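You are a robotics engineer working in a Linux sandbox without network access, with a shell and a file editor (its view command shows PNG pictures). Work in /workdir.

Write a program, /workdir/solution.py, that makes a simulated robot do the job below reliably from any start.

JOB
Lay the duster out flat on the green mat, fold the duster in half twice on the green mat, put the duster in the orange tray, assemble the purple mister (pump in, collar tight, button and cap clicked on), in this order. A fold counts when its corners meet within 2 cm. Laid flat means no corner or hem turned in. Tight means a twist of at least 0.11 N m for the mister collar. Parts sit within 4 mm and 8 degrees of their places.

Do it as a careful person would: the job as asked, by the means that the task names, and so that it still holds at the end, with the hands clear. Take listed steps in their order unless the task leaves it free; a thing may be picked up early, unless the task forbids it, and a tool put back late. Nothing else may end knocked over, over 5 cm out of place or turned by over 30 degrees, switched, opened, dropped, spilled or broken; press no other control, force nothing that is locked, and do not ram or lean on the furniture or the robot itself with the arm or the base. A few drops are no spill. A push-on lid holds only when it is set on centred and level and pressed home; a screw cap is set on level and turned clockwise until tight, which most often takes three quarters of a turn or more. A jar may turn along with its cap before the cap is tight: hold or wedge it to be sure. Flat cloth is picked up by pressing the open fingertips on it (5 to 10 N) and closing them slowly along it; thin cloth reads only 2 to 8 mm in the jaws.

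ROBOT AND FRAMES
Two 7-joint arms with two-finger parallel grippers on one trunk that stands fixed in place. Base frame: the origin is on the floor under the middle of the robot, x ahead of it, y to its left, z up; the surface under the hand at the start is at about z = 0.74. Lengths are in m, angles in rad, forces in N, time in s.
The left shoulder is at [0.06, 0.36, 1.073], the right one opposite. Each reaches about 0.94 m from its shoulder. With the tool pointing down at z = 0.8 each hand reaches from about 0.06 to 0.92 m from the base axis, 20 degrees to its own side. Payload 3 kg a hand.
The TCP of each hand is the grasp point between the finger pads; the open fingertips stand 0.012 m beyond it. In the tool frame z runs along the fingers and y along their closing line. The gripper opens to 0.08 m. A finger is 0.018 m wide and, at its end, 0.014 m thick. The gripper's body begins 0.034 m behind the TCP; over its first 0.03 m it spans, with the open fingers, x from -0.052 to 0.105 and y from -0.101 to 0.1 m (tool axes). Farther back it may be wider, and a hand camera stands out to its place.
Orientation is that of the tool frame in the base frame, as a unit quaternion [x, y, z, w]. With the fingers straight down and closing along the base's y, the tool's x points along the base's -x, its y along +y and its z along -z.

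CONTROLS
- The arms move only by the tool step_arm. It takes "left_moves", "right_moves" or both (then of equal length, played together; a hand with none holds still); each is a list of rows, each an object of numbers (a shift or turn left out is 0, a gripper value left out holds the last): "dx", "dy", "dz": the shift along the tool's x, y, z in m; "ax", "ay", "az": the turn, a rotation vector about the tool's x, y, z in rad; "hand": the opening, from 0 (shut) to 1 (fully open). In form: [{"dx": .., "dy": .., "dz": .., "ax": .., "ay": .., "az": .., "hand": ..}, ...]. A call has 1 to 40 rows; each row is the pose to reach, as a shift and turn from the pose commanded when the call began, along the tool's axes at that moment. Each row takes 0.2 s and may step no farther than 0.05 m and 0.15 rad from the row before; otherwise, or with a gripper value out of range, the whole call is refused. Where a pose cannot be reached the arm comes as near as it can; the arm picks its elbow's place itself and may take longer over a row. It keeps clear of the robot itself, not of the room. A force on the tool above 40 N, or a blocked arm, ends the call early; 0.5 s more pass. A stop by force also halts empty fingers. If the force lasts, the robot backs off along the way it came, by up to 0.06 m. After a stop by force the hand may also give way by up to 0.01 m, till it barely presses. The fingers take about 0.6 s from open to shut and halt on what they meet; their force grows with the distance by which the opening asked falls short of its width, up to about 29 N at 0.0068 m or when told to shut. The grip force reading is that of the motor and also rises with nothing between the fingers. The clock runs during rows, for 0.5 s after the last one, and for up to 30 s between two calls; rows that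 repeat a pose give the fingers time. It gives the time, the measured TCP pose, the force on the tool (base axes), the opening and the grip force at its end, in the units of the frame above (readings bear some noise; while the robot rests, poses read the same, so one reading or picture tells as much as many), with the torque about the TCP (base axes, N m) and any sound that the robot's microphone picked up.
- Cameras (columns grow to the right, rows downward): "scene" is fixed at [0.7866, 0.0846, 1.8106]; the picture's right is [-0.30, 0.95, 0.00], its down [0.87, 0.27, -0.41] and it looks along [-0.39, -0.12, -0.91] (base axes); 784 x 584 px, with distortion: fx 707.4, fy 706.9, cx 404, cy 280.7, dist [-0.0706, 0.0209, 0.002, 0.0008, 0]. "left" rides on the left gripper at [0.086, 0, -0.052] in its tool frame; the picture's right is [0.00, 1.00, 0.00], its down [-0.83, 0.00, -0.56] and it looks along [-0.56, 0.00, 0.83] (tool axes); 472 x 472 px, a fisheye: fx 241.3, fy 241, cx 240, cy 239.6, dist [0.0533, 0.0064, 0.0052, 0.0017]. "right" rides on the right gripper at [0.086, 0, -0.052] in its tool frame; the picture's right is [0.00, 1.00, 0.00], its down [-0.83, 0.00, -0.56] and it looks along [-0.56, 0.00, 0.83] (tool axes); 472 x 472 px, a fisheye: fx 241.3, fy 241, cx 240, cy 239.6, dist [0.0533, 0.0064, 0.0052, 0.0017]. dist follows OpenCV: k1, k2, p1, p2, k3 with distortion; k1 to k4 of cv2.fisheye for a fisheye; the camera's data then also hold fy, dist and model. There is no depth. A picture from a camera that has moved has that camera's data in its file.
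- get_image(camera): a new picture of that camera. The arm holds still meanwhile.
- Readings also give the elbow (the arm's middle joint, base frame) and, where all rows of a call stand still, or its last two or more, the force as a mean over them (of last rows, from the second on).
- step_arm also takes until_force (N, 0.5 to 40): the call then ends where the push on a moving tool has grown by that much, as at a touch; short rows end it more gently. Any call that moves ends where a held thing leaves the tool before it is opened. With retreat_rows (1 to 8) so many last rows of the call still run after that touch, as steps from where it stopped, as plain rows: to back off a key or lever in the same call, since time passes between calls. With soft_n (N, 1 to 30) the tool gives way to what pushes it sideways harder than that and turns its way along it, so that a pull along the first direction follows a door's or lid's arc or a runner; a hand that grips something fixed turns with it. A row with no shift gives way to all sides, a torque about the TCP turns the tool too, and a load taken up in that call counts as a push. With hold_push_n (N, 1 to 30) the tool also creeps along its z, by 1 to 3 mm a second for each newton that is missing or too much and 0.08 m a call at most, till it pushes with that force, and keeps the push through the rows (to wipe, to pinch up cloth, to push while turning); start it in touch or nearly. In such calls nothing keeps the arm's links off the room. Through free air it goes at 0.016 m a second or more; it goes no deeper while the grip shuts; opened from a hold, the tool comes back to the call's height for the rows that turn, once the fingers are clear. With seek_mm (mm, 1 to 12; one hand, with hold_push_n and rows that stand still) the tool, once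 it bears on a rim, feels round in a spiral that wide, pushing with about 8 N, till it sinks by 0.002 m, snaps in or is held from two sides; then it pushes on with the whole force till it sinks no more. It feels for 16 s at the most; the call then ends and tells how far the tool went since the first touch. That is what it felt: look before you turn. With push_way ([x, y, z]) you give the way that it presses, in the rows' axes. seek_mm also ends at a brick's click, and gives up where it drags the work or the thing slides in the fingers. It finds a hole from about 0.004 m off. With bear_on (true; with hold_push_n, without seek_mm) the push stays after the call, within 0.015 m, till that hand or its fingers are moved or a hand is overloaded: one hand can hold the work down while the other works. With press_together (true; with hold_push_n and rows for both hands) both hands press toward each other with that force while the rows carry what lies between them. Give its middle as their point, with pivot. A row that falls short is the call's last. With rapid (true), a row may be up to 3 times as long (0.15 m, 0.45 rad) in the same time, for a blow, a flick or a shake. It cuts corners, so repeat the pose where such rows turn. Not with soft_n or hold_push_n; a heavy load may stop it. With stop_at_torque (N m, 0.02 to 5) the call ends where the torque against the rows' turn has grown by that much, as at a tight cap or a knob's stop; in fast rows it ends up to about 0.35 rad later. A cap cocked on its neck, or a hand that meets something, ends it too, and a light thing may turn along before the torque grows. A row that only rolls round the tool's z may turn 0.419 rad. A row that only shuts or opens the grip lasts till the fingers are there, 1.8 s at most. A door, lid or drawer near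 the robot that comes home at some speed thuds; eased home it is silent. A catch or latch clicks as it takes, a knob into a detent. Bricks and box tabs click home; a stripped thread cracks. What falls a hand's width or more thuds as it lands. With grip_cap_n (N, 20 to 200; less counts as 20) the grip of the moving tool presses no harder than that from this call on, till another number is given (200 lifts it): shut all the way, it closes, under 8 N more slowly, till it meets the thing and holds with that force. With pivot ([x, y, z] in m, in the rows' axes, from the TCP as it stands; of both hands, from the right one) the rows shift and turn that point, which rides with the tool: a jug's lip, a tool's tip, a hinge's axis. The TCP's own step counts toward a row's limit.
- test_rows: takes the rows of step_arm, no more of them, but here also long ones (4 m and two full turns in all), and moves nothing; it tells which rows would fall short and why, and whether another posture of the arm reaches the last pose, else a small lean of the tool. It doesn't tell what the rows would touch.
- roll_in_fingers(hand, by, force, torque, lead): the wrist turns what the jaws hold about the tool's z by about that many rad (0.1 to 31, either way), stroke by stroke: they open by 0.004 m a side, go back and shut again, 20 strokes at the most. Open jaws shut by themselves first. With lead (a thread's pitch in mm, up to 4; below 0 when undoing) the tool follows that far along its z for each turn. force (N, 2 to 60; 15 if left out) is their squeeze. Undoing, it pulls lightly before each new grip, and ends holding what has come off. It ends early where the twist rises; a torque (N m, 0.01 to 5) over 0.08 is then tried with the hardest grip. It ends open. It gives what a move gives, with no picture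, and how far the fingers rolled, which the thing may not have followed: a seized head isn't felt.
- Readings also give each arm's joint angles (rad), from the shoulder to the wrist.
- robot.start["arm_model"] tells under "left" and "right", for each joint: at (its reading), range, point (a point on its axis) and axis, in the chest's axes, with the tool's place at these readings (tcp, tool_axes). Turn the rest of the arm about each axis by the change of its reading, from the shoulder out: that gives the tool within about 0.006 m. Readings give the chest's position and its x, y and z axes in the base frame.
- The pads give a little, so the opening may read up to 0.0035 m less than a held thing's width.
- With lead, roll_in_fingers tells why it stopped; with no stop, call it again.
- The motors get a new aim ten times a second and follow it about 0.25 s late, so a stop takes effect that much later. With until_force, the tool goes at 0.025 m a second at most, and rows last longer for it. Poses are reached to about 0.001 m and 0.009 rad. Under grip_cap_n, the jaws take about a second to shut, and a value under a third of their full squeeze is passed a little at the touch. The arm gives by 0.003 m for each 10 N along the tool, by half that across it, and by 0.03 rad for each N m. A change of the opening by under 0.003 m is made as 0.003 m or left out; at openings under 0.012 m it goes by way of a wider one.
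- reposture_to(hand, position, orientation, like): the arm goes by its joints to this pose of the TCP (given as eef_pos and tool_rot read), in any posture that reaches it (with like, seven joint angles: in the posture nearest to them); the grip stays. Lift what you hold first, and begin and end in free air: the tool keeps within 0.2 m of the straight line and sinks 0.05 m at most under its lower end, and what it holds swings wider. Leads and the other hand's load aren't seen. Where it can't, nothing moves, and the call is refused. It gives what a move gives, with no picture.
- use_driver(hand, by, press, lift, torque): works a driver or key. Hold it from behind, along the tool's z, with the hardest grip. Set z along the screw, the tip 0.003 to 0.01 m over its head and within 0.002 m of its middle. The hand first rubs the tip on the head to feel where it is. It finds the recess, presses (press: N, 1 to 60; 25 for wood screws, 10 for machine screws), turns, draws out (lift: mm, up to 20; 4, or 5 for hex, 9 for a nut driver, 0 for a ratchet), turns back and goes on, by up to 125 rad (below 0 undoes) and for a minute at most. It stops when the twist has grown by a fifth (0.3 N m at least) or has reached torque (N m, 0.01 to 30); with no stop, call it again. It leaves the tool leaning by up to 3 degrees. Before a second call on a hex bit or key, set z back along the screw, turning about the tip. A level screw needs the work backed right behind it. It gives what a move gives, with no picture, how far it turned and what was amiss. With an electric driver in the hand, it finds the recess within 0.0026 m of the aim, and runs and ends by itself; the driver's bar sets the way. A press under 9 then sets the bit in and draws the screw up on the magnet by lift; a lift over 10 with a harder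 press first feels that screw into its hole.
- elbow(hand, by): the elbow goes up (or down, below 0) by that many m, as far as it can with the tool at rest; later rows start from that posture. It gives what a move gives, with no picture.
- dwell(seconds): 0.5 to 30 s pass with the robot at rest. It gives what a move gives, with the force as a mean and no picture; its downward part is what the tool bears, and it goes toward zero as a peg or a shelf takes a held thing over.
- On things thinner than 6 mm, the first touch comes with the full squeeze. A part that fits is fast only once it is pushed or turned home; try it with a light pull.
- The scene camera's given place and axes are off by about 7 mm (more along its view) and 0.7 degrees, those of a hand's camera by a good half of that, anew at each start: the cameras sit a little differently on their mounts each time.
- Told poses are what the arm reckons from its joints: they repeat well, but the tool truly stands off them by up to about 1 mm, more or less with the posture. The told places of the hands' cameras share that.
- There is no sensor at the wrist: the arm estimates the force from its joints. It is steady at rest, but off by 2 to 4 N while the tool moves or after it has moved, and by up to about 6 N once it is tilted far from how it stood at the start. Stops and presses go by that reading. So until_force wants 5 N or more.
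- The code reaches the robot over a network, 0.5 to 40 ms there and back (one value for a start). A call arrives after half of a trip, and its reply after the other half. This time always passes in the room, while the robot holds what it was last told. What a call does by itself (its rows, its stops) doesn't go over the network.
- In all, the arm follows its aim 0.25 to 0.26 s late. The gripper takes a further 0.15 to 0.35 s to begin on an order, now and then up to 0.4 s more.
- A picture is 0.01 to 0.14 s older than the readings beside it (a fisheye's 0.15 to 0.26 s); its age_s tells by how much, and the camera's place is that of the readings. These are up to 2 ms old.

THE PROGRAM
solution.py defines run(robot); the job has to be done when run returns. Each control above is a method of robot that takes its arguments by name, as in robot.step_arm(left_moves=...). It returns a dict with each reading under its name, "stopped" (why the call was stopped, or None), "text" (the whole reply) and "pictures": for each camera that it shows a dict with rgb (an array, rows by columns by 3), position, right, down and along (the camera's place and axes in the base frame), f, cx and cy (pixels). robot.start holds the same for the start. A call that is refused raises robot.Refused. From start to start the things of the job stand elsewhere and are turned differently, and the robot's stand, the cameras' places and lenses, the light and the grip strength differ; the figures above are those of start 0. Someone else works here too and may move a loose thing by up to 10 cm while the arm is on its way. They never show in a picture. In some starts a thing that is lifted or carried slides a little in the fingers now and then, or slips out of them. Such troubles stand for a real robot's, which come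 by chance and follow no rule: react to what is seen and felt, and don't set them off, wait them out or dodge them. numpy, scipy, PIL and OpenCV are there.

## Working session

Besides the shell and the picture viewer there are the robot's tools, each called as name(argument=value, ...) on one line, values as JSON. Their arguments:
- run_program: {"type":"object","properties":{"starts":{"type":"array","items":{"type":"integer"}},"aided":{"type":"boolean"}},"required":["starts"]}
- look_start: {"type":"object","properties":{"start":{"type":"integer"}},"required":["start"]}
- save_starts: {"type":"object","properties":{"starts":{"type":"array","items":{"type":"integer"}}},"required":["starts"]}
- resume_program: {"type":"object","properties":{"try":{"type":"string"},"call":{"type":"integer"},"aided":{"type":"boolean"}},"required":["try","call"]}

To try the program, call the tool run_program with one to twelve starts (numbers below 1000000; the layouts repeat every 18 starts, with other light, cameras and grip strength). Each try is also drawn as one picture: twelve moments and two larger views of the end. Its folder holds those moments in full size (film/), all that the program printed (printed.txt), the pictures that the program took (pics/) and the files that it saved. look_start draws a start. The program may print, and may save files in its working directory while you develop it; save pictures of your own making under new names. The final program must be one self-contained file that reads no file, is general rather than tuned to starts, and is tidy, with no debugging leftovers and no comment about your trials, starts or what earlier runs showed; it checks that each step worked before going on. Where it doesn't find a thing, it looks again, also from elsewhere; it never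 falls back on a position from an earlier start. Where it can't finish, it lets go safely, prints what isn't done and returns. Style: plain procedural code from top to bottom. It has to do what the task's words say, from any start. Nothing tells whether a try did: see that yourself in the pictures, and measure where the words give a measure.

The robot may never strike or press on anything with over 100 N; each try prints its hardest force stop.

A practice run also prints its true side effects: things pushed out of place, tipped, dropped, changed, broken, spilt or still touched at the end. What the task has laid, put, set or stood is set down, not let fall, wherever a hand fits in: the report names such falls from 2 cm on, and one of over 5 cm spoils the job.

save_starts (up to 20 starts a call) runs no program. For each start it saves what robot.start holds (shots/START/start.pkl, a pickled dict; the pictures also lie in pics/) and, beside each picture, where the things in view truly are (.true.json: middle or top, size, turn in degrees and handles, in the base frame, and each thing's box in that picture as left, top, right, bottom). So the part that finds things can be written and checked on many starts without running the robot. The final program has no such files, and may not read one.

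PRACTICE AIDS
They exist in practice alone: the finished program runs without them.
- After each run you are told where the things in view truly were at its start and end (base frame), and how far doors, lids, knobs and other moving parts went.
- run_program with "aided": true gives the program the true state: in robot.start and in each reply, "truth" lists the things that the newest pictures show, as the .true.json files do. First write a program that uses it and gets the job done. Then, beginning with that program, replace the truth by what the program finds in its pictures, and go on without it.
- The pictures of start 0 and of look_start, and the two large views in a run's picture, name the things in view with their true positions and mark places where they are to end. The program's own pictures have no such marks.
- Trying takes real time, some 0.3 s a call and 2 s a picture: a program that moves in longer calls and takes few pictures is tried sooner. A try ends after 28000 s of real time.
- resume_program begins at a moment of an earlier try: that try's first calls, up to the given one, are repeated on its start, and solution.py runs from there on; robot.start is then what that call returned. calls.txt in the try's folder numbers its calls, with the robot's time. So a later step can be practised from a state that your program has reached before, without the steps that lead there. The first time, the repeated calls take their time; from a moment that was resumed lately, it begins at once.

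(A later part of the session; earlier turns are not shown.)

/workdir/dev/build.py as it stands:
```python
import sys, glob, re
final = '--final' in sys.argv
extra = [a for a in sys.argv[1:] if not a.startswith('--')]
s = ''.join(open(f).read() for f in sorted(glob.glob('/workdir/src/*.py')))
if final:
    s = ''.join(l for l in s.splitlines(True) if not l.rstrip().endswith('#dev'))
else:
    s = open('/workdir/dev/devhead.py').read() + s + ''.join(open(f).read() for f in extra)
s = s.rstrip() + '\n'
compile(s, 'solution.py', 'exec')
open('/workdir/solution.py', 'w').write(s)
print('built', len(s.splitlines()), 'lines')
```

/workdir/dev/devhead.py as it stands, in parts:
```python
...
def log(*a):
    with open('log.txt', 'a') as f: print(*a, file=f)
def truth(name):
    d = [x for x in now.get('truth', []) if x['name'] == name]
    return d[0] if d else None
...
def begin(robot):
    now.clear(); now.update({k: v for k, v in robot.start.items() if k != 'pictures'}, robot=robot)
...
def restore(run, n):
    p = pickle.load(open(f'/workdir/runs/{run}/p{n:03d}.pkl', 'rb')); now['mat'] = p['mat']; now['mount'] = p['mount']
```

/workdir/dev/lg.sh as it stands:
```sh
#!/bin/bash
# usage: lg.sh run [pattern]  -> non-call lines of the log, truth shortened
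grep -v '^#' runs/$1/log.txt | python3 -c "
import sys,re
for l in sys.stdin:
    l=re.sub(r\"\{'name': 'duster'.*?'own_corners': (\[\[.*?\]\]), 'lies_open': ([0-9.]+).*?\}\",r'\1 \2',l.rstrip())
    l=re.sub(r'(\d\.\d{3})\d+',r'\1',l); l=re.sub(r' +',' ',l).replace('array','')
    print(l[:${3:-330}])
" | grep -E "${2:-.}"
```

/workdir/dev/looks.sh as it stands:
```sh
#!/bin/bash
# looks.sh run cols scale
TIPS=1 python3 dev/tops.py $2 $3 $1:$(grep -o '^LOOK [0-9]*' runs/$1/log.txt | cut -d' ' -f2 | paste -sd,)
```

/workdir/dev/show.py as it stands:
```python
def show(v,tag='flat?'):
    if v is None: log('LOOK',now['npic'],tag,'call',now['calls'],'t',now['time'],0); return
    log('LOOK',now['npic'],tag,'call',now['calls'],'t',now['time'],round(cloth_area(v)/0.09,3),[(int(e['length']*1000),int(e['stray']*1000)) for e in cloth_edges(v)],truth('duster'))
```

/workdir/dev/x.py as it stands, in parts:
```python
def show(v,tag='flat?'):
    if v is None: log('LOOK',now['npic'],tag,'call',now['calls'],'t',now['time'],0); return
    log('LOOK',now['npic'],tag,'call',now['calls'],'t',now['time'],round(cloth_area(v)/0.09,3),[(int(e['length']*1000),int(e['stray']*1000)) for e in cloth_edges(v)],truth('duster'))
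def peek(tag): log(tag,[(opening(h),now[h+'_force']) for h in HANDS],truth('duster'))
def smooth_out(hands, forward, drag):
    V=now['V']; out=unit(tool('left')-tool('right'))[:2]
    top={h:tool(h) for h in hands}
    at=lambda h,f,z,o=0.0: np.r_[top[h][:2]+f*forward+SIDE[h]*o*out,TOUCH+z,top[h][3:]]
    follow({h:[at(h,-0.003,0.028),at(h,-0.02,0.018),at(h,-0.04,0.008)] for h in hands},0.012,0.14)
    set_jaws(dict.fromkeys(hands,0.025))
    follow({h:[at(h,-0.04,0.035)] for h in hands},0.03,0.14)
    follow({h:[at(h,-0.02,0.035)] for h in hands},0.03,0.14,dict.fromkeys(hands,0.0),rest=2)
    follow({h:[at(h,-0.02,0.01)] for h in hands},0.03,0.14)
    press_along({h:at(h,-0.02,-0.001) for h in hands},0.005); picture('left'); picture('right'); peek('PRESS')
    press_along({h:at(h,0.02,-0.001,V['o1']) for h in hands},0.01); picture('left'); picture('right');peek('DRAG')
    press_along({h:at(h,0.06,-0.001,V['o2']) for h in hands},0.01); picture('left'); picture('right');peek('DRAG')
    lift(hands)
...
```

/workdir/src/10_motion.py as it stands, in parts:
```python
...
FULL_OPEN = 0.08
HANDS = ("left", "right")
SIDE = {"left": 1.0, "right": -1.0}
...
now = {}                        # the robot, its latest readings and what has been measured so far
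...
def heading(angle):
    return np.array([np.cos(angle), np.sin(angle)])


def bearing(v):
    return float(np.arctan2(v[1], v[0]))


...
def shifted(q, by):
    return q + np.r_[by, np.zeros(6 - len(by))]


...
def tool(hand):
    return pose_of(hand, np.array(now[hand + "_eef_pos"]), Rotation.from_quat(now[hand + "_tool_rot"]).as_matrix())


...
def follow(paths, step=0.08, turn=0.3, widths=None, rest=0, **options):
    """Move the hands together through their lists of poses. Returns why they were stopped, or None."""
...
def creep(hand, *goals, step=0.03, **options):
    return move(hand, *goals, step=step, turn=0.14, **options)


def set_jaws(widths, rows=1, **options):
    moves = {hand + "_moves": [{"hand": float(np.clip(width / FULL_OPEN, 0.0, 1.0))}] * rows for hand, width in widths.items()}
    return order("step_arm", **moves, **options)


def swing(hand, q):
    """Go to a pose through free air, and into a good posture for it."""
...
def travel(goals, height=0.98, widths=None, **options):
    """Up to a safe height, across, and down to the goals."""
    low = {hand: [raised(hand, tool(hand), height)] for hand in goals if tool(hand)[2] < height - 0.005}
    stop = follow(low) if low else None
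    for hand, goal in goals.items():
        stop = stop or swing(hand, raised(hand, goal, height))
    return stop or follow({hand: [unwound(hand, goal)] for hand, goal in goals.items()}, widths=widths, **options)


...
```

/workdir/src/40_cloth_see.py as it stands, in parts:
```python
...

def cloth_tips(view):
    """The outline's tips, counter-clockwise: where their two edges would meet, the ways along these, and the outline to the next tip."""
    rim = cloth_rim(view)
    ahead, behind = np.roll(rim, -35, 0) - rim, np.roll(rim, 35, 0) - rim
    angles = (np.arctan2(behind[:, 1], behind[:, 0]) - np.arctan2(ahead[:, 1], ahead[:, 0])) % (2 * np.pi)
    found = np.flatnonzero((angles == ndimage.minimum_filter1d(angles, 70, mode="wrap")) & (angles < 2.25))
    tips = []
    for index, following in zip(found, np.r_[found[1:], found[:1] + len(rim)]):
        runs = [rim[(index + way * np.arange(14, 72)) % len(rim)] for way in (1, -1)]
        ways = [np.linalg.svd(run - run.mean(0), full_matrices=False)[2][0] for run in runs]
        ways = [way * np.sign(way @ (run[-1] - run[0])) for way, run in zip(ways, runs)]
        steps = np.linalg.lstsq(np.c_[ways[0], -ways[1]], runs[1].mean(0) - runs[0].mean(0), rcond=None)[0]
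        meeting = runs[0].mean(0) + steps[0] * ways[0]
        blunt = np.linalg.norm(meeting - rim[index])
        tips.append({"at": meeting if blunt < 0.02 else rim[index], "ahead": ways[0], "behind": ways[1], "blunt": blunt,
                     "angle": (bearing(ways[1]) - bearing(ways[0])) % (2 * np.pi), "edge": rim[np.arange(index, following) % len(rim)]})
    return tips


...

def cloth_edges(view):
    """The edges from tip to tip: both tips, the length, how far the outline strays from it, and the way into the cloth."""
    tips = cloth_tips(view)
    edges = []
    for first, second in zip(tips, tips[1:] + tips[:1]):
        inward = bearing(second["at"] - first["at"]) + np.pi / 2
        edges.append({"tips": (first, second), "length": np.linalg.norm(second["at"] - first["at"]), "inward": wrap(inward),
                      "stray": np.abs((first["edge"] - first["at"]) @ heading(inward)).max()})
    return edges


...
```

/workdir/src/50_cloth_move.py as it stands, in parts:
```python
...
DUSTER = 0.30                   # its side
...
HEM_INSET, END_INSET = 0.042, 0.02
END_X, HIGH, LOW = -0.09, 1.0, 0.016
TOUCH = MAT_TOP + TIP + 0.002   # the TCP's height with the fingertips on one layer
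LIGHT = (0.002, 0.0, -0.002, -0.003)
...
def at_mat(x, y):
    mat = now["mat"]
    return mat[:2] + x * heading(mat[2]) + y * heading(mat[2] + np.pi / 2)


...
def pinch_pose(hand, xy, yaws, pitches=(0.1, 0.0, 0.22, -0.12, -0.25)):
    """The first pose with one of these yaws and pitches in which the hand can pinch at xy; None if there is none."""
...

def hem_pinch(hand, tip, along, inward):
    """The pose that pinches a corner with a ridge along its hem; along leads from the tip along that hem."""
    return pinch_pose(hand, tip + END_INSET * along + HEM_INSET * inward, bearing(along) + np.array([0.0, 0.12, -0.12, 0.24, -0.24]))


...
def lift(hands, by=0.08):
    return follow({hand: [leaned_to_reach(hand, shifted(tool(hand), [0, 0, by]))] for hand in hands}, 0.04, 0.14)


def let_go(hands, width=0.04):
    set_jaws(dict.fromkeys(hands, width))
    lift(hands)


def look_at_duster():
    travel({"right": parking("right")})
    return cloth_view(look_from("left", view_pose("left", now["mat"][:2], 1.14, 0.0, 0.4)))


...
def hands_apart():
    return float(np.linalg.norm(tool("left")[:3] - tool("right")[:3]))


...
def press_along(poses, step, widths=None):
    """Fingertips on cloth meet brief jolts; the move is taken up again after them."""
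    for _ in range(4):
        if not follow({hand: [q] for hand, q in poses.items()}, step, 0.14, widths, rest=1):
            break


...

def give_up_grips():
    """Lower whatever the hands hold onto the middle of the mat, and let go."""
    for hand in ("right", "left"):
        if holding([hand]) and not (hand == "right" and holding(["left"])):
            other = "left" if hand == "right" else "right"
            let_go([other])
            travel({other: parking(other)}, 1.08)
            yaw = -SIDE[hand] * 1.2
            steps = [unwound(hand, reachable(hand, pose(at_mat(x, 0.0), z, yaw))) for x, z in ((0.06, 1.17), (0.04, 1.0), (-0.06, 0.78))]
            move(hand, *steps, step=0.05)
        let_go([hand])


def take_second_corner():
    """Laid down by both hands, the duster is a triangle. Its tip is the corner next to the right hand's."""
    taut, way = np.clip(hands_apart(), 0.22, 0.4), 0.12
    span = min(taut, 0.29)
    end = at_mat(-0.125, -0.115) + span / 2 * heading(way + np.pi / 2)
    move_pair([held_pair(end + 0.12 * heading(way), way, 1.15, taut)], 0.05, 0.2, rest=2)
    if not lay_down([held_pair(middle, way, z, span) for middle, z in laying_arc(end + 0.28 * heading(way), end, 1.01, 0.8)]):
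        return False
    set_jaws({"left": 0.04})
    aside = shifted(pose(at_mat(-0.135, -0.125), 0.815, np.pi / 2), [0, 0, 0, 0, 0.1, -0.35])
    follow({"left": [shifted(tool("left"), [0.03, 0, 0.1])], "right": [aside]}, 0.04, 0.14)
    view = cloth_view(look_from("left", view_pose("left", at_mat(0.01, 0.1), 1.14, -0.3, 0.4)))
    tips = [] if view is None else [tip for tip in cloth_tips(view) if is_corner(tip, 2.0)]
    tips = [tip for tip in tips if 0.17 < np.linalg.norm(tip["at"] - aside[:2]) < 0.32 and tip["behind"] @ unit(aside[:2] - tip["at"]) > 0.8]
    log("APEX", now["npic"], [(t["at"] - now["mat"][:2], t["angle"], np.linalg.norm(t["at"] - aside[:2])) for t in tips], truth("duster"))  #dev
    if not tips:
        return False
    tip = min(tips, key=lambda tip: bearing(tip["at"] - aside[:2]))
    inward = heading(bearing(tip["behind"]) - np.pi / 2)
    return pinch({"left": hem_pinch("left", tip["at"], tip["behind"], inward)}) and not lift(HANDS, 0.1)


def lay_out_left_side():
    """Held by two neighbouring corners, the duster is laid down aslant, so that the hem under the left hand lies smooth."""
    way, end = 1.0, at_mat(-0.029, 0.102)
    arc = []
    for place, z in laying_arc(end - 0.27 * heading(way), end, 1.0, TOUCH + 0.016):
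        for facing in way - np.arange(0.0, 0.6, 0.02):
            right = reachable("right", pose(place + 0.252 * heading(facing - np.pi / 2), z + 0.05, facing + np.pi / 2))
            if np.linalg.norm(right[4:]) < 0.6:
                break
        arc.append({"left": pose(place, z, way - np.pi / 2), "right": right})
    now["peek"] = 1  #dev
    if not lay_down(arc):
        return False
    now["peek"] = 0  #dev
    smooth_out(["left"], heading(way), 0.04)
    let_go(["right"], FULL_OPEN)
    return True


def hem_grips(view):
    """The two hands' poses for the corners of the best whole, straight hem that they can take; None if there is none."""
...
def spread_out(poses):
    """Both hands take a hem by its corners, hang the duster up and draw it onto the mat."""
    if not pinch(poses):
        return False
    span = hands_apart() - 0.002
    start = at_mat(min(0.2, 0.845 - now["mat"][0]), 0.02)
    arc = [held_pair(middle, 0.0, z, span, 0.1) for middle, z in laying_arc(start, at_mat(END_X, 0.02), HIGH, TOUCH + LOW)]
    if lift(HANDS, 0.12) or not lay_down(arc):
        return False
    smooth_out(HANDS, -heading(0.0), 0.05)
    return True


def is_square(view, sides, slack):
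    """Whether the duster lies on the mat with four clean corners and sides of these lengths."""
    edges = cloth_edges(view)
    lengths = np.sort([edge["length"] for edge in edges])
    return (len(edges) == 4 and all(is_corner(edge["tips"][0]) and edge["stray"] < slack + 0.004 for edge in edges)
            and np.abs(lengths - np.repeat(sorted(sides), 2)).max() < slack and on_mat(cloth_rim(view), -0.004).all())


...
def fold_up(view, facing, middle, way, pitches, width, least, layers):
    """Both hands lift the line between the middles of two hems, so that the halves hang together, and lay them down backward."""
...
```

View /workdir/start0/pics/000_scene.png

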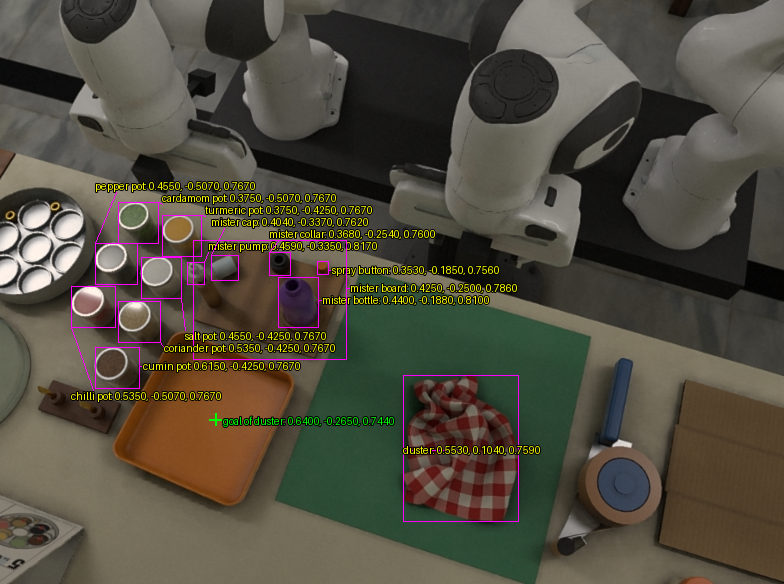

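```bash
cd /workdir; ls runs | tail -30 | tr '\n' ' '; grep -E '^#.* R \[' runs/021_start15/log.txt | sed -E 's/ L \[.*J\[[^]]*\] R/ R/; s/F\[[^]]*\]//; s/\{.*\}//' | cut -c1-150 | sed -n 14,42p; grep -m1 -o "{'name': 'duster'.*" runs/021_start15/log.txt | cut -c1-700
```

```text
016_start10 017_start0 017_start1 017_start10 017_start13 017_start14 017_start17 017_start2 017_start3 017_start4 017_start5 017_start7 017_start9 018_start10 019_start15 019_start17 019_start6 019_start7 020_start15 021_start0 021_start10 021_start14 021_start15 021_start17 021_start3 021_start6 021_start7 022_start6 023_start6 024_start6 #34 t=34.6 (1s)  n1  R [0.3996, -0.4027, 1.08] [-0.0, 0.0, -0.0]  w0.0799 J[-0.1, -0.7, -0.0, 2.7, -0.0, 1.1, -0.1] 
#44 t=52.4 (5s) reposture_to n0  R [0.3749, -0.0843, 1.1501] [0.6, 0.42, -0.62]  w0.0799 J[0.7, -0.8, 0.0, 2.8, -0.2, 0.3, 0.3] 
#45 t=53.1 (1s)  n1  R [0.3747, -0.0843, 1.1501] [0.6, 0.42, -0.62]  w0.0799 J[0.7, -0.8, 0.0, 2.8, -0.2, 0.3, 0.3] 
#47 t=56.9 (8s) reposture_to n0  R [0.6163, -0.1382, 1.1502] [2.1, 0.64, 0.38]  w0.0799 J[0.2, 0.3, -0.1, 1.6, 0.7, 1.6, -2.0] 
#48 t=57.6 (2s)  n1  R [0.6159, -0.1383, 1.1505] [2.1, 0.65, 0.38]  w0.0799 J[0.2, 0.3, -0.1, 1.6, 0.7, 1.6, -2.0] 
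#50 t=59.8 (6s) reposture_to n0  R [0.4845, -0.1594, 1.1509] [1.35, 0.73, -0.17]  w0.0799 J[0.3, -0.5, -0.0, 2.5, 0.9, 0.9, -1.6] 
#51 t=60.5 (2s)  n1  R [0.4848, -0.1593, 1.151] [1.35, 0.73, -0.16]  w0.0799 J[0.3, -0.4, -0.0, 2.5, 0.9, 0.9, -1.6] 
#53 t=62.4 (4s) reposture_to n0  R [0.4829, -0.1095, 1.0764] [1.7, 1.29, 0.17]  w0.0799 J[0.2, -0.1, -0.0, 2.4, 1.4, 1.4, -2.3] 
#54 t=63.9 (3s)  n5  R [0.4685, -0.0015, 1.0867] [1.7, 1.29, 0.16]  w0.0799 J[0.3, -0.1, 0.1, 2.4, 1.6, 1.2, -2.3] 
#55 t=65.7 (4s)  n1  R [0.4685, -0.0015, 1.0866] [1.7, 1.29, 0.16]  w0.002 J[0.3, -0.1, 0.1, 2.4, 1.6, 1.2, -2.3] 
#56 t=68.0 (9s)  n9  R [0.5682, -0.0819, 1.1495] [1.7, 0.0, 0.0]  w0.002 J[0.3, 0.1, 0.2, 1.8, -0.0, 1.3, -1.2] 
#57 t=70.5 (8s)  n10  R [0.7268, -0.0643, 1.0098] [1.69, -0.0, 0.0]  w0.002 J[0.3, 0.6, 0.2, 1.3, -0.1, 1.2, -1.2] 
#58 t=73.2 (8s)  n11  R [0.4488, -0.0962, 0.7997] [1.69, 0.0, -0.0]  w0.002 J[0.4, 0.3, 0.2, 2.5, -0.2, 0.3, -0.9] 
#60 t=75.5 (4s)  n3  R [0.4384, -0.1068, 0.8148] [1.57, 0.1, -0.35]  w0.002 J[1.2, 0.4, -0.7, 2.7, -0.6, -0.2, -0.4] 
#70 t=91.2 (6s)  n3  R [0.4391, -0.107, 0.9154] [1.57, 0.1, -0.35]  w0.002 J[1.3, -0.1, -0.8, 2.7, -0.8, 0.2, -0.3] 
#71 t=95.0 (12s)  n17  R [0.611, -0.2421, 1.0476] [2.57, 0.0, 0.0]  w0.002 J[2.0, -0.5, -1.6, 2.0, -0.6, 1.2, -1.9] 
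#74 t=97.7 (10s)  n11  R [0.738, -0.0431, 0.8633] [2.57, -0.0, -0.0]  w0.002 J[2.9, -1.6, -1.6, 1.2, -1.6, 1.6, -1.7] | right hand out of reach, appro
#77 t=100.1 (7s)  n1  R [0.7357, -0.0416, 0.8605] [2.58, -0.01, -0.0]  w0.0398 J[2.9, -1.6, -1.6, 1.2, -1.6, 1.6, -1.7] 
#78 t=101.0 (3s)  n2  R [0.7415, -0.0493, 0.9165] [2.57, 0.01, -0.0]  w0.0398 J[2.9, -1.4, -1.6, 1.2, -1.4, 1.6, -1.7] | right hand out of reach, appr
#79 t=101.7 (2s)  n1  R [0.7416, -0.0493, 0.9163] [2.57, 0.0, -0.0]  w0.0398 J[2.9, -1.4, -1.6, 1.2, -1.4, 1.6, -1.7] 
#80 t=102.4 (2s)  n2  R [0.7418, -0.0502, 0.931] [2.57, 0.01, -0.0]  w0.0398 J[2.9, -1.4, -1.6, 1.2, -1.4, 1.6, -1.7] | right hand out of reach, appro
#81 t=103.1 (2s)  n2  R [0.7422, -0.0522, 0.95] [2.56, 0.0, -0.0]  w0.0398 J[2.9, -1.4, -1.6, 1.2, -1.4, 1.6, -1.7] | right hand out of reach, approac
#85 t=107.9 (1s)  n1  R [0.7425, -0.0527, 0.96] [2.56, 0.01, -0.0]  w0.0398 J[2.9, -1.4, -1.6, 1.2, -1.4, 1.6, -1.7] | right hand out of reach, approa
#94 t=123.1 (15s) reposture_to n0  R [0.3749, -0.0847, 1.15] [0.6, 0.42, -0.62]  w0.0398 J[0.7, -0.8, 0.0, 2.8, -0.2, 0.3, 0.3] 
#95 t=124.4 (4s)  n1  R [0.3745, -0.0842, 1.1505] [0.6, 0.42, -0.62]  w0.0799 J[0.7, -0.8, 0.0, 2.8, -0.2, 0.3, 0.3] 
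#97 t=128.2 (10s) reposture_to n0  R [0.6156, -0.139, 1.1505] [2.1, 0.65, 0.38]  w0.0799 J[0.2, 0.3, 0.0, 1.6, 0.7, 1.6, -2.0] 
#98 t=128.9 (3s)  n1  R [0.6155, -0.1388, 1.1505] [2.1, 0.65, 0.38]  w0.0799 J[0.2, 0.3, 0.0, 1.6, 0.7, 1.6, -2.0] 
#100 t=131.0 (8s) reposture_to n0  R [0.4844, -0.1592, 1.1505] [1.35, 0.73, -0.16]  w0.0799 J[0.3, -0.4, -0.0, 2.5, 0.9, 0.9, -1.6] 
#101 t=131.7 (2s)  n1  R [0.4846, -0.159, 1.1505] [1.36, 0.73, -0.16]  w0.0799 J[0.3, -0.4, -0.0, 2.5, 0.9, 0.9, -1.6] 
{'name': 'duster', 'centre': [0.579, -0.021, 0.759], 'corners': [[0.525, -0.095, 0.753], [0.644, -0.108, 0.744], [0.667, 0.068, 0.759], [0.563, 0.058, 0.753]], 'top_z': 0.802, 'own_corners': [[0.546, -0.074, 0.744], [0.495, -0.019, 0.761], [0.651, 0.032, 0.744], [0.644, -0.108, 0.744]], 'lies_open': 0.25}
```

```bash
cd /workdir; python3 - <<'E'
import re
p='src/50_cloth_move.py'; s=open(p).read()
s=s.replace("END_X, HIGH, LOW = -0.09, 1.0, 0.016\n","FLAP = 0.045                    # so much of a pinched hem hangs below the fingertips\n")
s=s.replace('''def hem_pinch(hand, tip, along, inward):
    """The pose that pinches a corner with a ridge along its hem; along leads from the tip along that hem."""
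    return pinch_pose(hand, tip + END_INSET * along + HEM_INSET * inward, bearing(along) + np.array([0.0, 0.12, -0.12, 0.24, -0.24]))
''','''def corner_pose(hand, tip, along, inward, insets=(END_INSET, HEM_INSET)):
    """The pose on a corner with the fingers closing across its hem; along leads from the tip along that hem."""
    return pinch_pose(hand, tip + insets[0] * along + insets[1] * inward, bearing(along) + np.array([0.0, 0.12, -0.12, 0.24, -0.24]))
''').replace("hem_pinch(","corner_pose(")
s=s.replace('''    set_jaws(dict.fromkeys(hands, width))
    lift(hands)


def look_at''','''    """Open and rise. Shutting and opening once more frees cloth that clings to a pad."""
    set_jaws(dict.fromkeys(hands, width))
    lift(hands)
    set_jaws(dict.fromkeys(hands, 0.0))
    set_jaws(dict.fromkeys(hands, width))


def look_at''')
a=s.index('def smooth_out'); b=s.index('def give_up_grips')
s=s[:a]+'''def put_hem_down(hands, forward):
    """The hem hangs from the pinch as a flap; drawing back on the way down lays it out ahead."""
    steps = ((0.003, 0.017), (0.02, 0.027), (0.04, 0.037))
    follow({hand: [shifted(tool(hand), np.r_[-back * forward, -down]) for back, down in steps] for hand in hands}, 0.012, 0.14)
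    let_go(hands, 0.03)


def tug(corners):
    """Shut fingertips press on the very corners and draw them along the mat; corners gives each hand's pose and shift."""
    poses = {hand: q for hand, (q, _) in corners.items()}
    if travel({hand: shifted(q, [0, 0, 0.03]) for hand, q in poses.items()}, 0.9, dict.fromkeys(poses, 0.0), rest=1):
        return
    follow({hand: [shifted(q, [0, 0, 0.01])] for hand, q in poses.items()}, 0.03, 0.14)
    press_along({hand: shifted(q, [0, 0, -0.001]) for hand, q in poses.items()}, 0.005)
    press_along({hand: shifted(q, np.r_[by, -0.001]) for hand, (q, by) in corners.items()}, 0.01)
    log("TUGGED", {h: c[1].round(3) for h, c in corners.items()}, [now[h + "_force"] for h in corners], truth("duster"))  #dev
    lift(list(poses))


def slack_corners(view):
    """With three edges smooth and the nearest one slack: for each hand the pose on its corner and the way that this has to go."""
    edges = cloth_edges(view, 4)
    if len(edges) < 4:
        return {}
    number = int(np.argmin([abs(edge["inward"]) for edge in edges]))
    hem, right_side, far, left_side = edges[number:] + edges[:number]
    if min(edge["length"] for edge in edges) < DUSTER - 0.06 or far["length"] < DUSTER - 0.02:
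        return {}
    inward = -heading(far["inward"])
    corners = {}
    for hand, tip, side in zip(HANDS, hem["tips"], (left_side, right_side)):
        along = heading(bearing(inward) - SIDE[hand] * np.pi / 2)
        short = np.maximum([DUSTER - side["length"], (DUSTER - hem["length"]) / 2], 0.0)
        q = corner_pose(hand, tip["end"], along, inward, (0.009, 0.011))
        if q is not None:
            corners[hand] = (q, -(short[0] + 0.003) * inward - (short[1] + 0.003) * along)
    return corners


'''+s[b:]
s=s.replace('''    follow({"left": [shifted(tool("left"), [0.03, 0, 0.1])], "right": [aside]}, 0.04, 0.14)
''','''    creep("left", shifted(tool("left"), [0.03, 0, 0.1]), step=0.04)
    swing("right", aside)
''')
s=s.replace('''1.0, TOUCH + 0.016):''','''1.0, TOUCH + FLAP):''').replace("z + 0.05, facing","z + 0.02, facing")
s=s.replace('''    now["peek"] = 1  #dev
''','').replace('''    now["peek"] = 0  #dev
    smooth_out(["left"], heading(way), 0.04)
    let_go(["right"], FULL_OPEN)
''','''    put_hem_down(HANDS, heading(way))
''')
s=s.replace("at_mat(END_X, 0.02), HIGH, TOUCH + LOW)","at_mat(-0.09, 0.02), 1.0, TOUCH + FLAP)").replace("smooth_out(HANDS, -heading(0.0), 0.05)","put_hem_down(HANDS, -heading(0.0))")
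open(p,'w').write(s)

p='src/40_cloth_see.py'; s=open(p).read()
s=s.replace('''def cloth_tips(view):
    """The outline's tips, counter-clockwise: where their two edges would meet, the ways along these, and the outline to the next tip."""''','''def cloth_tips(view, most=99):
    """The outline's tips, counter-clockwise: where their two edges would meet, the ways along these, and the outline to the next tip.
    Where there are too many, those are left out that add the least to the area between them."""''')
s=s.replace('''    tips = []
    for index''','''    while len(found) > most:
        found = np.delete(found, np.argmax([cv2.contourArea(np.delete(rim[found], i, 0).astype(np.float32)) for i in range(len(found))]))
    tips = []
    for index''')
s=s.replace('''else rim[index], "ahead"''','''else rim[index], "end": rim[index], "ahead"''').replace('''"behind": ways[1], "blunt": blunt,
                     "angle"''','''"behind": ways[1],
                     "blunt": blunt, "angle"''')
s=s.replace("def cloth_edges(view):","def cloth_edges(view, most=99):").replace("    tips = cloth_tips(view)\n","    tips = cloth_tips(view, most)\n")
open(p,'w').write(s)

p='src/10_motion.py'; s=open(p).read()
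s=s.replace('''    stop = follow(low) if low else None
''','''    stop = follow(low) if low else None
    if all(tool(hand)[2] > min(0.9, height - 0.01) for hand in low):
        stop = None
''')
open(p,'w').write(s)
E
cat > dev/e18.py <<'E'
def run(robot):
    begin(robot); restore('021_start6',18); now['bottle']=at_mat(-0.085,-0.256)
    v=look_at_duster(); show(v)
    p=hem_grips(v)
    if not spread_out(p): log('MISS'); return
    v=look_at_duster(); show(v)
    for i in range(2):
        c=slack_corners(v)
        if not c: log('MISS no slack corners'); break
        tug(c); v=look_at_duster(); show(v)
        if is_square(v,(DUSTER,DUSTER),0.008): break
    if not fold_up(v,0.0,at_mat(-0.025,-0.005),np.pi/4,(0.12,0.25,0.0),0.045,0.0017,2):
        log('MISS fold1'); give_up_grips(); show(look_at_duster()); return
    v=look_at_duster(); show(v,'fold1')
    if not fold_up(v,-np.pi/4,at_mat(0.0,0.0),-np.pi/4,(-0.3,-0.2),0.05,0.003,4):
        log('MISS fold2'); give_up_grips(); show(look_at_duster()); return
    show(look_at_duster(),'fold2')
E
cat dev/show.py dev/e18.py > dev/x.py; python3 dev/build.py dev/x.py
```

```text
built 976 lines
```

resume_program(try="021_start6", call=88, aided=true)

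```text
start 6: the program ran to its end; ended at 204 s after 58 calls; force stops 2, the hardest at 40 N; side effects: none; picture: runs/025_start6/film.png
truly, at the start (base frame, m): duster middle [0.496, 0.126, 0.764], its own corners [[0.473, 0.079, 0.744], [0.434, 0.136, 0.754], [0.575, 0.151, 0.744], [0.564, 0.084, 0.745]], 19% lying open; green mat top [0.475, 0.068, 0.743], turned 90.0 degrees; duster tray top [0.623, -0.262, 0.744], turned -93.0 degrees; mister pump middle [0.409, -0.335, 0.817], turned -90.0 degrees; mister collar middle [0.35, -0.326, 0.76], turned -174.0 degrees; spray button middle [0.4, -0.274, 0.756], turned 136.0 degrees; mister cap middle [0.334, -0.216, 0.762], turned 87.0 degrees; coriander pot middle [0.485, -0.425, 0.767], turned 90.0 degrees; cumin pot middle [0.565, -0.425, 0.767], turned 90.0 degrees; salt pot middle [0.405, -0.425, 0.767], turned 90.0 degrees; spice spoon middle [0.636, -0.43, 0.779], turned -90.0 degrees; chilli pot middle [0.485, -0.507, 0.767], turned 90.0 degrees; pepper pot middle [0.405, -0.507, 0.767], turned 90.0 degrees; spice spoon middle [0.636, -0.5, 0.779], turned -90.0 degrees; turmeric pot middle [0.325, -0.425, 0.767], turned 90.0 degrees; mister bottle middle [0.39, -0.188, 0.81], turned -90.0 degrees
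truly, at the end (base frame, m): duster middle [0.483, 0.107, 0.759], its own corners [[0.517, 0.064, 0.744], [0.493, 0.046, 0.762], [0.509, 0.04, 0.749], [0.51, 0.129, 0.748]], 21% lying open; green mat top [0.475, 0.068, 0.743], turned 90.0 degrees; duster tray top [0.623, -0.262, 0.744], turned -93.0 degrees; mister pump middle [0.409, -0.335, 0.817], turned -90.0 degrees; mister collar middle [0.35, -0.326, 0.76], turned -174.0 degrees; spray button middle [0.4, -0.274, 0.756], turned 136.0 degrees; mister cap middle [0.334, -0.216, 0.762], turned 85.0 degrees; salt pot middle [0.405, -0.425, 0.767], turned 90.0 degrees; mister bottle middle [0.39, -0.188, 0.81], turned -90.0 degrees; turmeric pot middle [0.325, -0.425, 0.767], turned 90.0 degrees; coriander pot middle [0.485, -0.425, 0.767], turned 90.0 degrees; mister board middle [0.375, -0.25, 0.786], turned -90.0 degrees; pepper pot middle [0.405, -0.507, 0.767], turned 90.0 degrees; cardamom pot middle [0.325, -0.507, 0.767], turned 90.0 degrees; chilli pot middle [0.485, -0.507, 0.767], turned 90.0 degrees; cumin pot middle [0.565, -0.425, 0.767], turned 90.0 degrees
truly, parts that move: brown carton right top flap turns from 90 (shut) to 0 (open) degrees: -0 at the start, -0 to -0 on the way, -0 at the end; brown carton right wall turns from 90 (shut) to 0 (open) degrees: 2 at the start, 2 to 2 on the way, 2 at the end; brown carton back top flap turns from 90 (shut) to 0 (open) degrees: 0 at the start, 0 to 0 on the way, 0 at the end; brown carton back wall turns from 90 (shut) to 0 (open) degrees: 178 at the start, 178 to 178 on the way, 178 at the end; brown carton right bottom flap turns from 90 (shut) to 0 (open) degrees: -0 at the start, -0 to -0 on the way, -0 at the end; brown carton back bottom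 flap turns from 90 (shut) to 0 (open) degrees: 0 at the start, 0 to 0 on the way, 0 at the end
```

```bash
cd /workdir; dev/lg.sh 025_start6 . 260; dev/looks.sh 025_start6 3 0.9
```

```text
LOOK 1 flat? call 5 t 119.7 0.939 [(292, 5), (294, 10), (274, 30), (290, 10)] [[0.692, 0.059, 0.742], [0.506, -0.17, 0.746], [0.28, 0.013, 0.744], [0.473, 0.225, 0.746]] 0.93
PINCH -0.002 [('left', 0.757, 0.002, 2.3), ('right', 0.758, 0.002, 0.6)]
READY None 0.002 0.002 [[0.673, 0.243, 0.753], [0.692, -0.047, 0.745], [0.671, -0.055, 0.962], [0.66, 0.222, 0.954]] 0.16
LAID None 0.002 0.002 [[0.61, 0.25, 0.745], [0.626, -0.045, 0.751], [0.384, -0.056, 0.762], [0.371, 0.222, 0.756]] 0.83
LOOK 2 flat? call 27 t 157.1 0.812 [(228, 4), (304, 5), (230, 2), (290, 23)] [[0.611, 0.25, 0.745], [0.626, -0.045, 0.751], [0.402, -0.06, 0.744], [0.384, 0.223, 0.75]] 0.79
MISS no slack corners
FOLD {'left': ([ 0.500, 0.224, 0.757 , -1.508 , 0.119,
 0.007]), 'right': ([ 0.516, -0.038, 0.757 , 1.633, -0.119,
 -0.007])}
PINCH -0.002 [('left', 0.757, 0.001, 1.6), ('right', 0.758, 0.002, 1.2)]
GRIPPED [[0.611, 0.247, 0.746], [0.61, -0.048, 0.751], [0.403, -0.06, 0.744], [0.386, 0.225, 0.749]] 0.77
READY None 0.0 0.002 [[0.617, 0.142, 0.745], [0.66, 0.05, 0.793], [0.646, 0.052, 0.744], [0.386, 0.115, 0.748]] 0.34
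MISS fold1
LOOK 3 flat? call 58 t 204.2 0.225 [(106, 7), (132, 13), (221, 103)] [[0.517, 0.064, 0.744], [0.493, 0.046, 0.762], [0.509, 0.04, 0.749], [0.51, 0.129, 0.748]] 0.21
```

View /workdir/v/a.png

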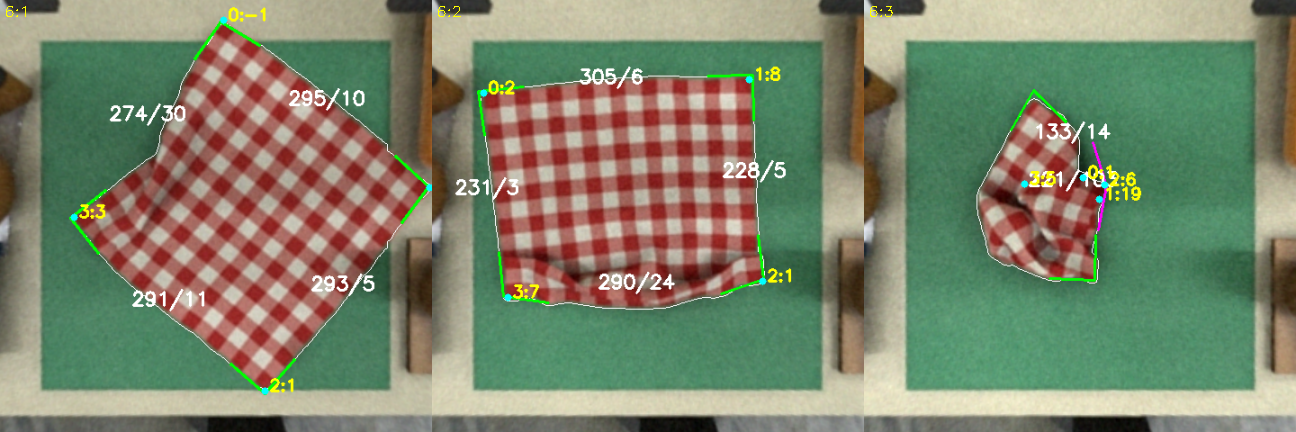

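```bash
cd /workdir; sed -i 's/< DUSTER - 0.06 or far/< DUSTER - 0.1 or far/; s/    span = hands_apart() - 0.002\n    hang/XX/' src/50_cloth_move.py; python3 - <<'E'
p='/workdir/src/50_cloth_move.py'; s=open(p).read()
s=s.replace("span = hands_apart() - 0.002\n    hang","span = hands_apart() - 0.006\n    hang")
open(p,'w').write(s)
E
sed -i 's/(\\d\\.\\d{3})\\d+/(\\d\\.\\d{4})\\d+/' dev/lg.sh
cat dev/show.py dev/e18.py > dev/x.py; python3 dev/build.py dev/x.py
```

```text
built 976 lines
```

resume_program(try="021_start6", call=88, aided=true)

```text
start 6: the program ran to its end; ended at 268 s after 100 calls; force stops 7, the hardest at 40 N; side effects: none; picture: runs/026_start6/film.png
truly, at the start (base frame, m): duster middle [0.496, 0.126, 0.764], its own corners [[0.473, 0.079, 0.744], [0.434, 0.136, 0.754], [0.575, 0.151, 0.744], [0.564, 0.084, 0.745]], 19% lying open; green mat top [0.475, 0.068, 0.743], turned 90.0 degrees; duster tray top [0.623, -0.262, 0.744], turned -93.0 degrees; mister pump middle [0.409, -0.335, 0.817], turned -90.0 degrees; mister collar middle [0.35, -0.326, 0.76], turned -174.0 degrees; spray button middle [0.4, -0.274, 0.756], turned 136.0 degrees; mister cap middle [0.334, -0.216, 0.762], turned 87.0 degrees; coriander pot middle [0.485, -0.425, 0.767], turned 90.0 degrees; cumin pot middle [0.565, -0.425, 0.767], turned 90.0 degrees; salt pot middle [0.405, -0.425, 0.767], turned 90.0 degrees; spice spoon middle [0.636, -0.43, 0.779], turned -90.0 degrees; chilli pot middle [0.485, -0.507, 0.767], turned 90.0 degrees; pepper pot middle [0.405, -0.507, 0.767], turned 90.0 degrees; spice spoon middle [0.636, -0.5, 0.779], turned -90.0 degrees; turmeric pot middle [0.325, -0.425, 0.767], turned 90.0 degrees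; mister bottle middle [0.39, -0.188, 0.81], turned -90.0 degrees
truly, at the end (base frame, m): duster middle [0.478, 0.041, 0.75], its own corners [[0.584, 0.065, 0.746], [0.582, 0.076, 0.75], [0.51, -0.018, 0.744], [0.487, -0.047, 0.744]], 33% lying open; green mat top [0.475, 0.068, 0.743], turned 90.0 degrees; duster tray top [0.623, -0.262, 0.744], turned -93.0 degrees; mister pump middle [0.409, -0.335, 0.817], turned -90.0 degrees; mister collar middle [0.35, -0.326, 0.76], turned -174.0 degrees; spray button middle [0.4, -0.274, 0.756], turned 136.0 degrees; mister cap middle [0.334, -0.216, 0.762], turned 85.0 degrees; salt pot middle [0.405, -0.425, 0.767], turned 90.0 degrees; mister bottle middle [0.39, -0.188, 0.81], turned -90.0 degrees; turmeric pot middle [0.325, -0.425, 0.767], turned 90.0 degrees; coriander pot middle [0.485, -0.425, 0.767], turned 90.0 degrees; mister board middle [0.375, -0.25, 0.786], turned -90.0 degrees; pepper pot middle [0.405, -0.507, 0.767], turned 90.0 degrees; cardamom pot middle [0.325, -0.507, 0.767], turned 90.0 degrees; chilli pot middle [0.485, -0.507, 0.767], turned 90.0 degrees; cumin pot middle [0.565, -0.425, 0.767], turned 90.0 degrees
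truly, parts that move: brown carton right top flap turns from 90 (shut) to 0 (open) degrees: -0 at the start, -0 to -0 on the way, -0 at the end; brown carton right wall turns from 90 (shut) to 0 (open) degrees: 2 at the start, 2 to 2 on the way, 2 at the end; brown carton back top flap turns from 90 (shut) to 0 (open) degrees: 0 at the start, 0 to 0 on the way, 0 at the end; brown carton back wall turns from 90 (shut) to 0 (open) degrees: 178 at the start, 178 to 178 on the way, 178 at the end; brown carton right bottom flap turns from 90 (shut) to 0 (open) degrees: -0 at the start, -0 to -0 on the way, -0 at the end; brown carton back bottom flap turns from 90 (shut) to 0 (open) degrees: 0 at the start, 0 to 0 on the way, 0 at the end
```

```bash
cd /workdir; dev/lg.sh 026_start6 'LOOK|TUG|MISS|PINCH|READY|LAID' 260 | tail -n +5; dev/looks.sh 026_start6 3 0.8
```

```text
LOOK 2 flat? call 27 t 155.2 0.797 [(231, 6), (305, 5), (237, 4), (292, 10)] [[0.614, 0.246, 0.744], [0.623, -0.049, 0.753], [0.397, -0.059, 0.744], [0.386, 0.219, 0.755]] 0.78
TUGGED {'left': ([-0.066, 0.004]), 'right': ([-0.071, -0.01 ])} [[7.1, -0.5, 10.3], [10.1, 1.4, 13.9]] [[0.614, 0.246, 0.744], [0.623, -0.049, 0.753], [0.337, -0.066, 0.743], [0.325, 0.22, 0.743]] 0.92
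LOOK 3 flat? call 41 t 178.4 0.952 [(303, 4), (304, 5), (298, 8), (285, 25)] [[0.614, 0.246, 0.744], [0.623, -0.049, 0.753], [0.335, -0.064, 0.744], [0.325, 0.219, 0.744]] 0.93
TUGGED {'left': ([-0.005, 0.01 ]), 'right': ([-0.003, -0.01 ])} [[3.4, -7.6, 14.0], [0.4, 5.7, 7.4]] [[0.614, 0.246, 0.744], [0.623, -0.049, 0.753], [0.333, -0.068, 0.744], [0.323, 0.226, 0.744]] 0.95
LOOK 4 flat? call 55 t 197.3 0.973 [(300, 5), (304, 5), (299, 4), (297, 16)] [[0.614, 0.246, 0.744], [0.623, -0.049, 0.753], [0.335, -0.067, 0.744], [0.324, 0.225, 0.746]] 0.95
PINCH -0.002 [('left', 0.7578, 0.0017, 2.2), ('right', 0.7582, 0.0024, -0.4)]
PINCH -0.003 [('left', 0.7579, 0.0, 1.4)]
PINCH -0.0035 [('left', 0.7579, 0.0026, 3.0)]
READY None 0.0026 0.0024 [[0.429, 0.255, 0.744], [0.639, 0.055, 0.75], [0.637, 0.038, 0.746], [0.425, 0.246, 0.745]] 0.15
LAID None 0.0026 0.0024 [[0.402, 0.229, 0.746], [0.608, 0.019, 0.752], [0.611, 0.008, 0.744], [0.406, 0.223, 0.744]] 0.49
LOOK 5 fold1 call 81 t 235.8 0.516 [(152, 3), (313, 8), (155, 2), (287, 9)] [[0.402, 0.23, 0.746], [0.608, 0.019, 0.753], [0.611, 0.008, 0.744], [0.406, 0.224, 0.744]] 0.5
PINCH -0.002 [('left', 0.7609, 0.0079, 1.8), ('right', 0.7591, 0.0079, 0.0)]
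READY None 0.0077 0.0031 [[0.61, 0.035, 0.746], [0.621, 0.032, 0.754], [0.51, -0.018, 0.744], [0.488, -0.048, 0.744]] 0.12
LAID None 0.0077 0.0036 [[0.584, 0.065, 0.746], [0.581, 0.077, 0.749], [0.51, -0.018, 0.744], [0.487, -0.047, 0.744]] 0.31
LOOK 6 fold2 call 100 t 268.2 0.346 [(217, 44), (150, 2), (141, 4), (155, 4)] [[0.584, 0.065, 0.746], [0.582, 0.076, 0.75], [0.51, -0.018, 0.744], [0.487, -0.047, 0.744]] 0.33
```

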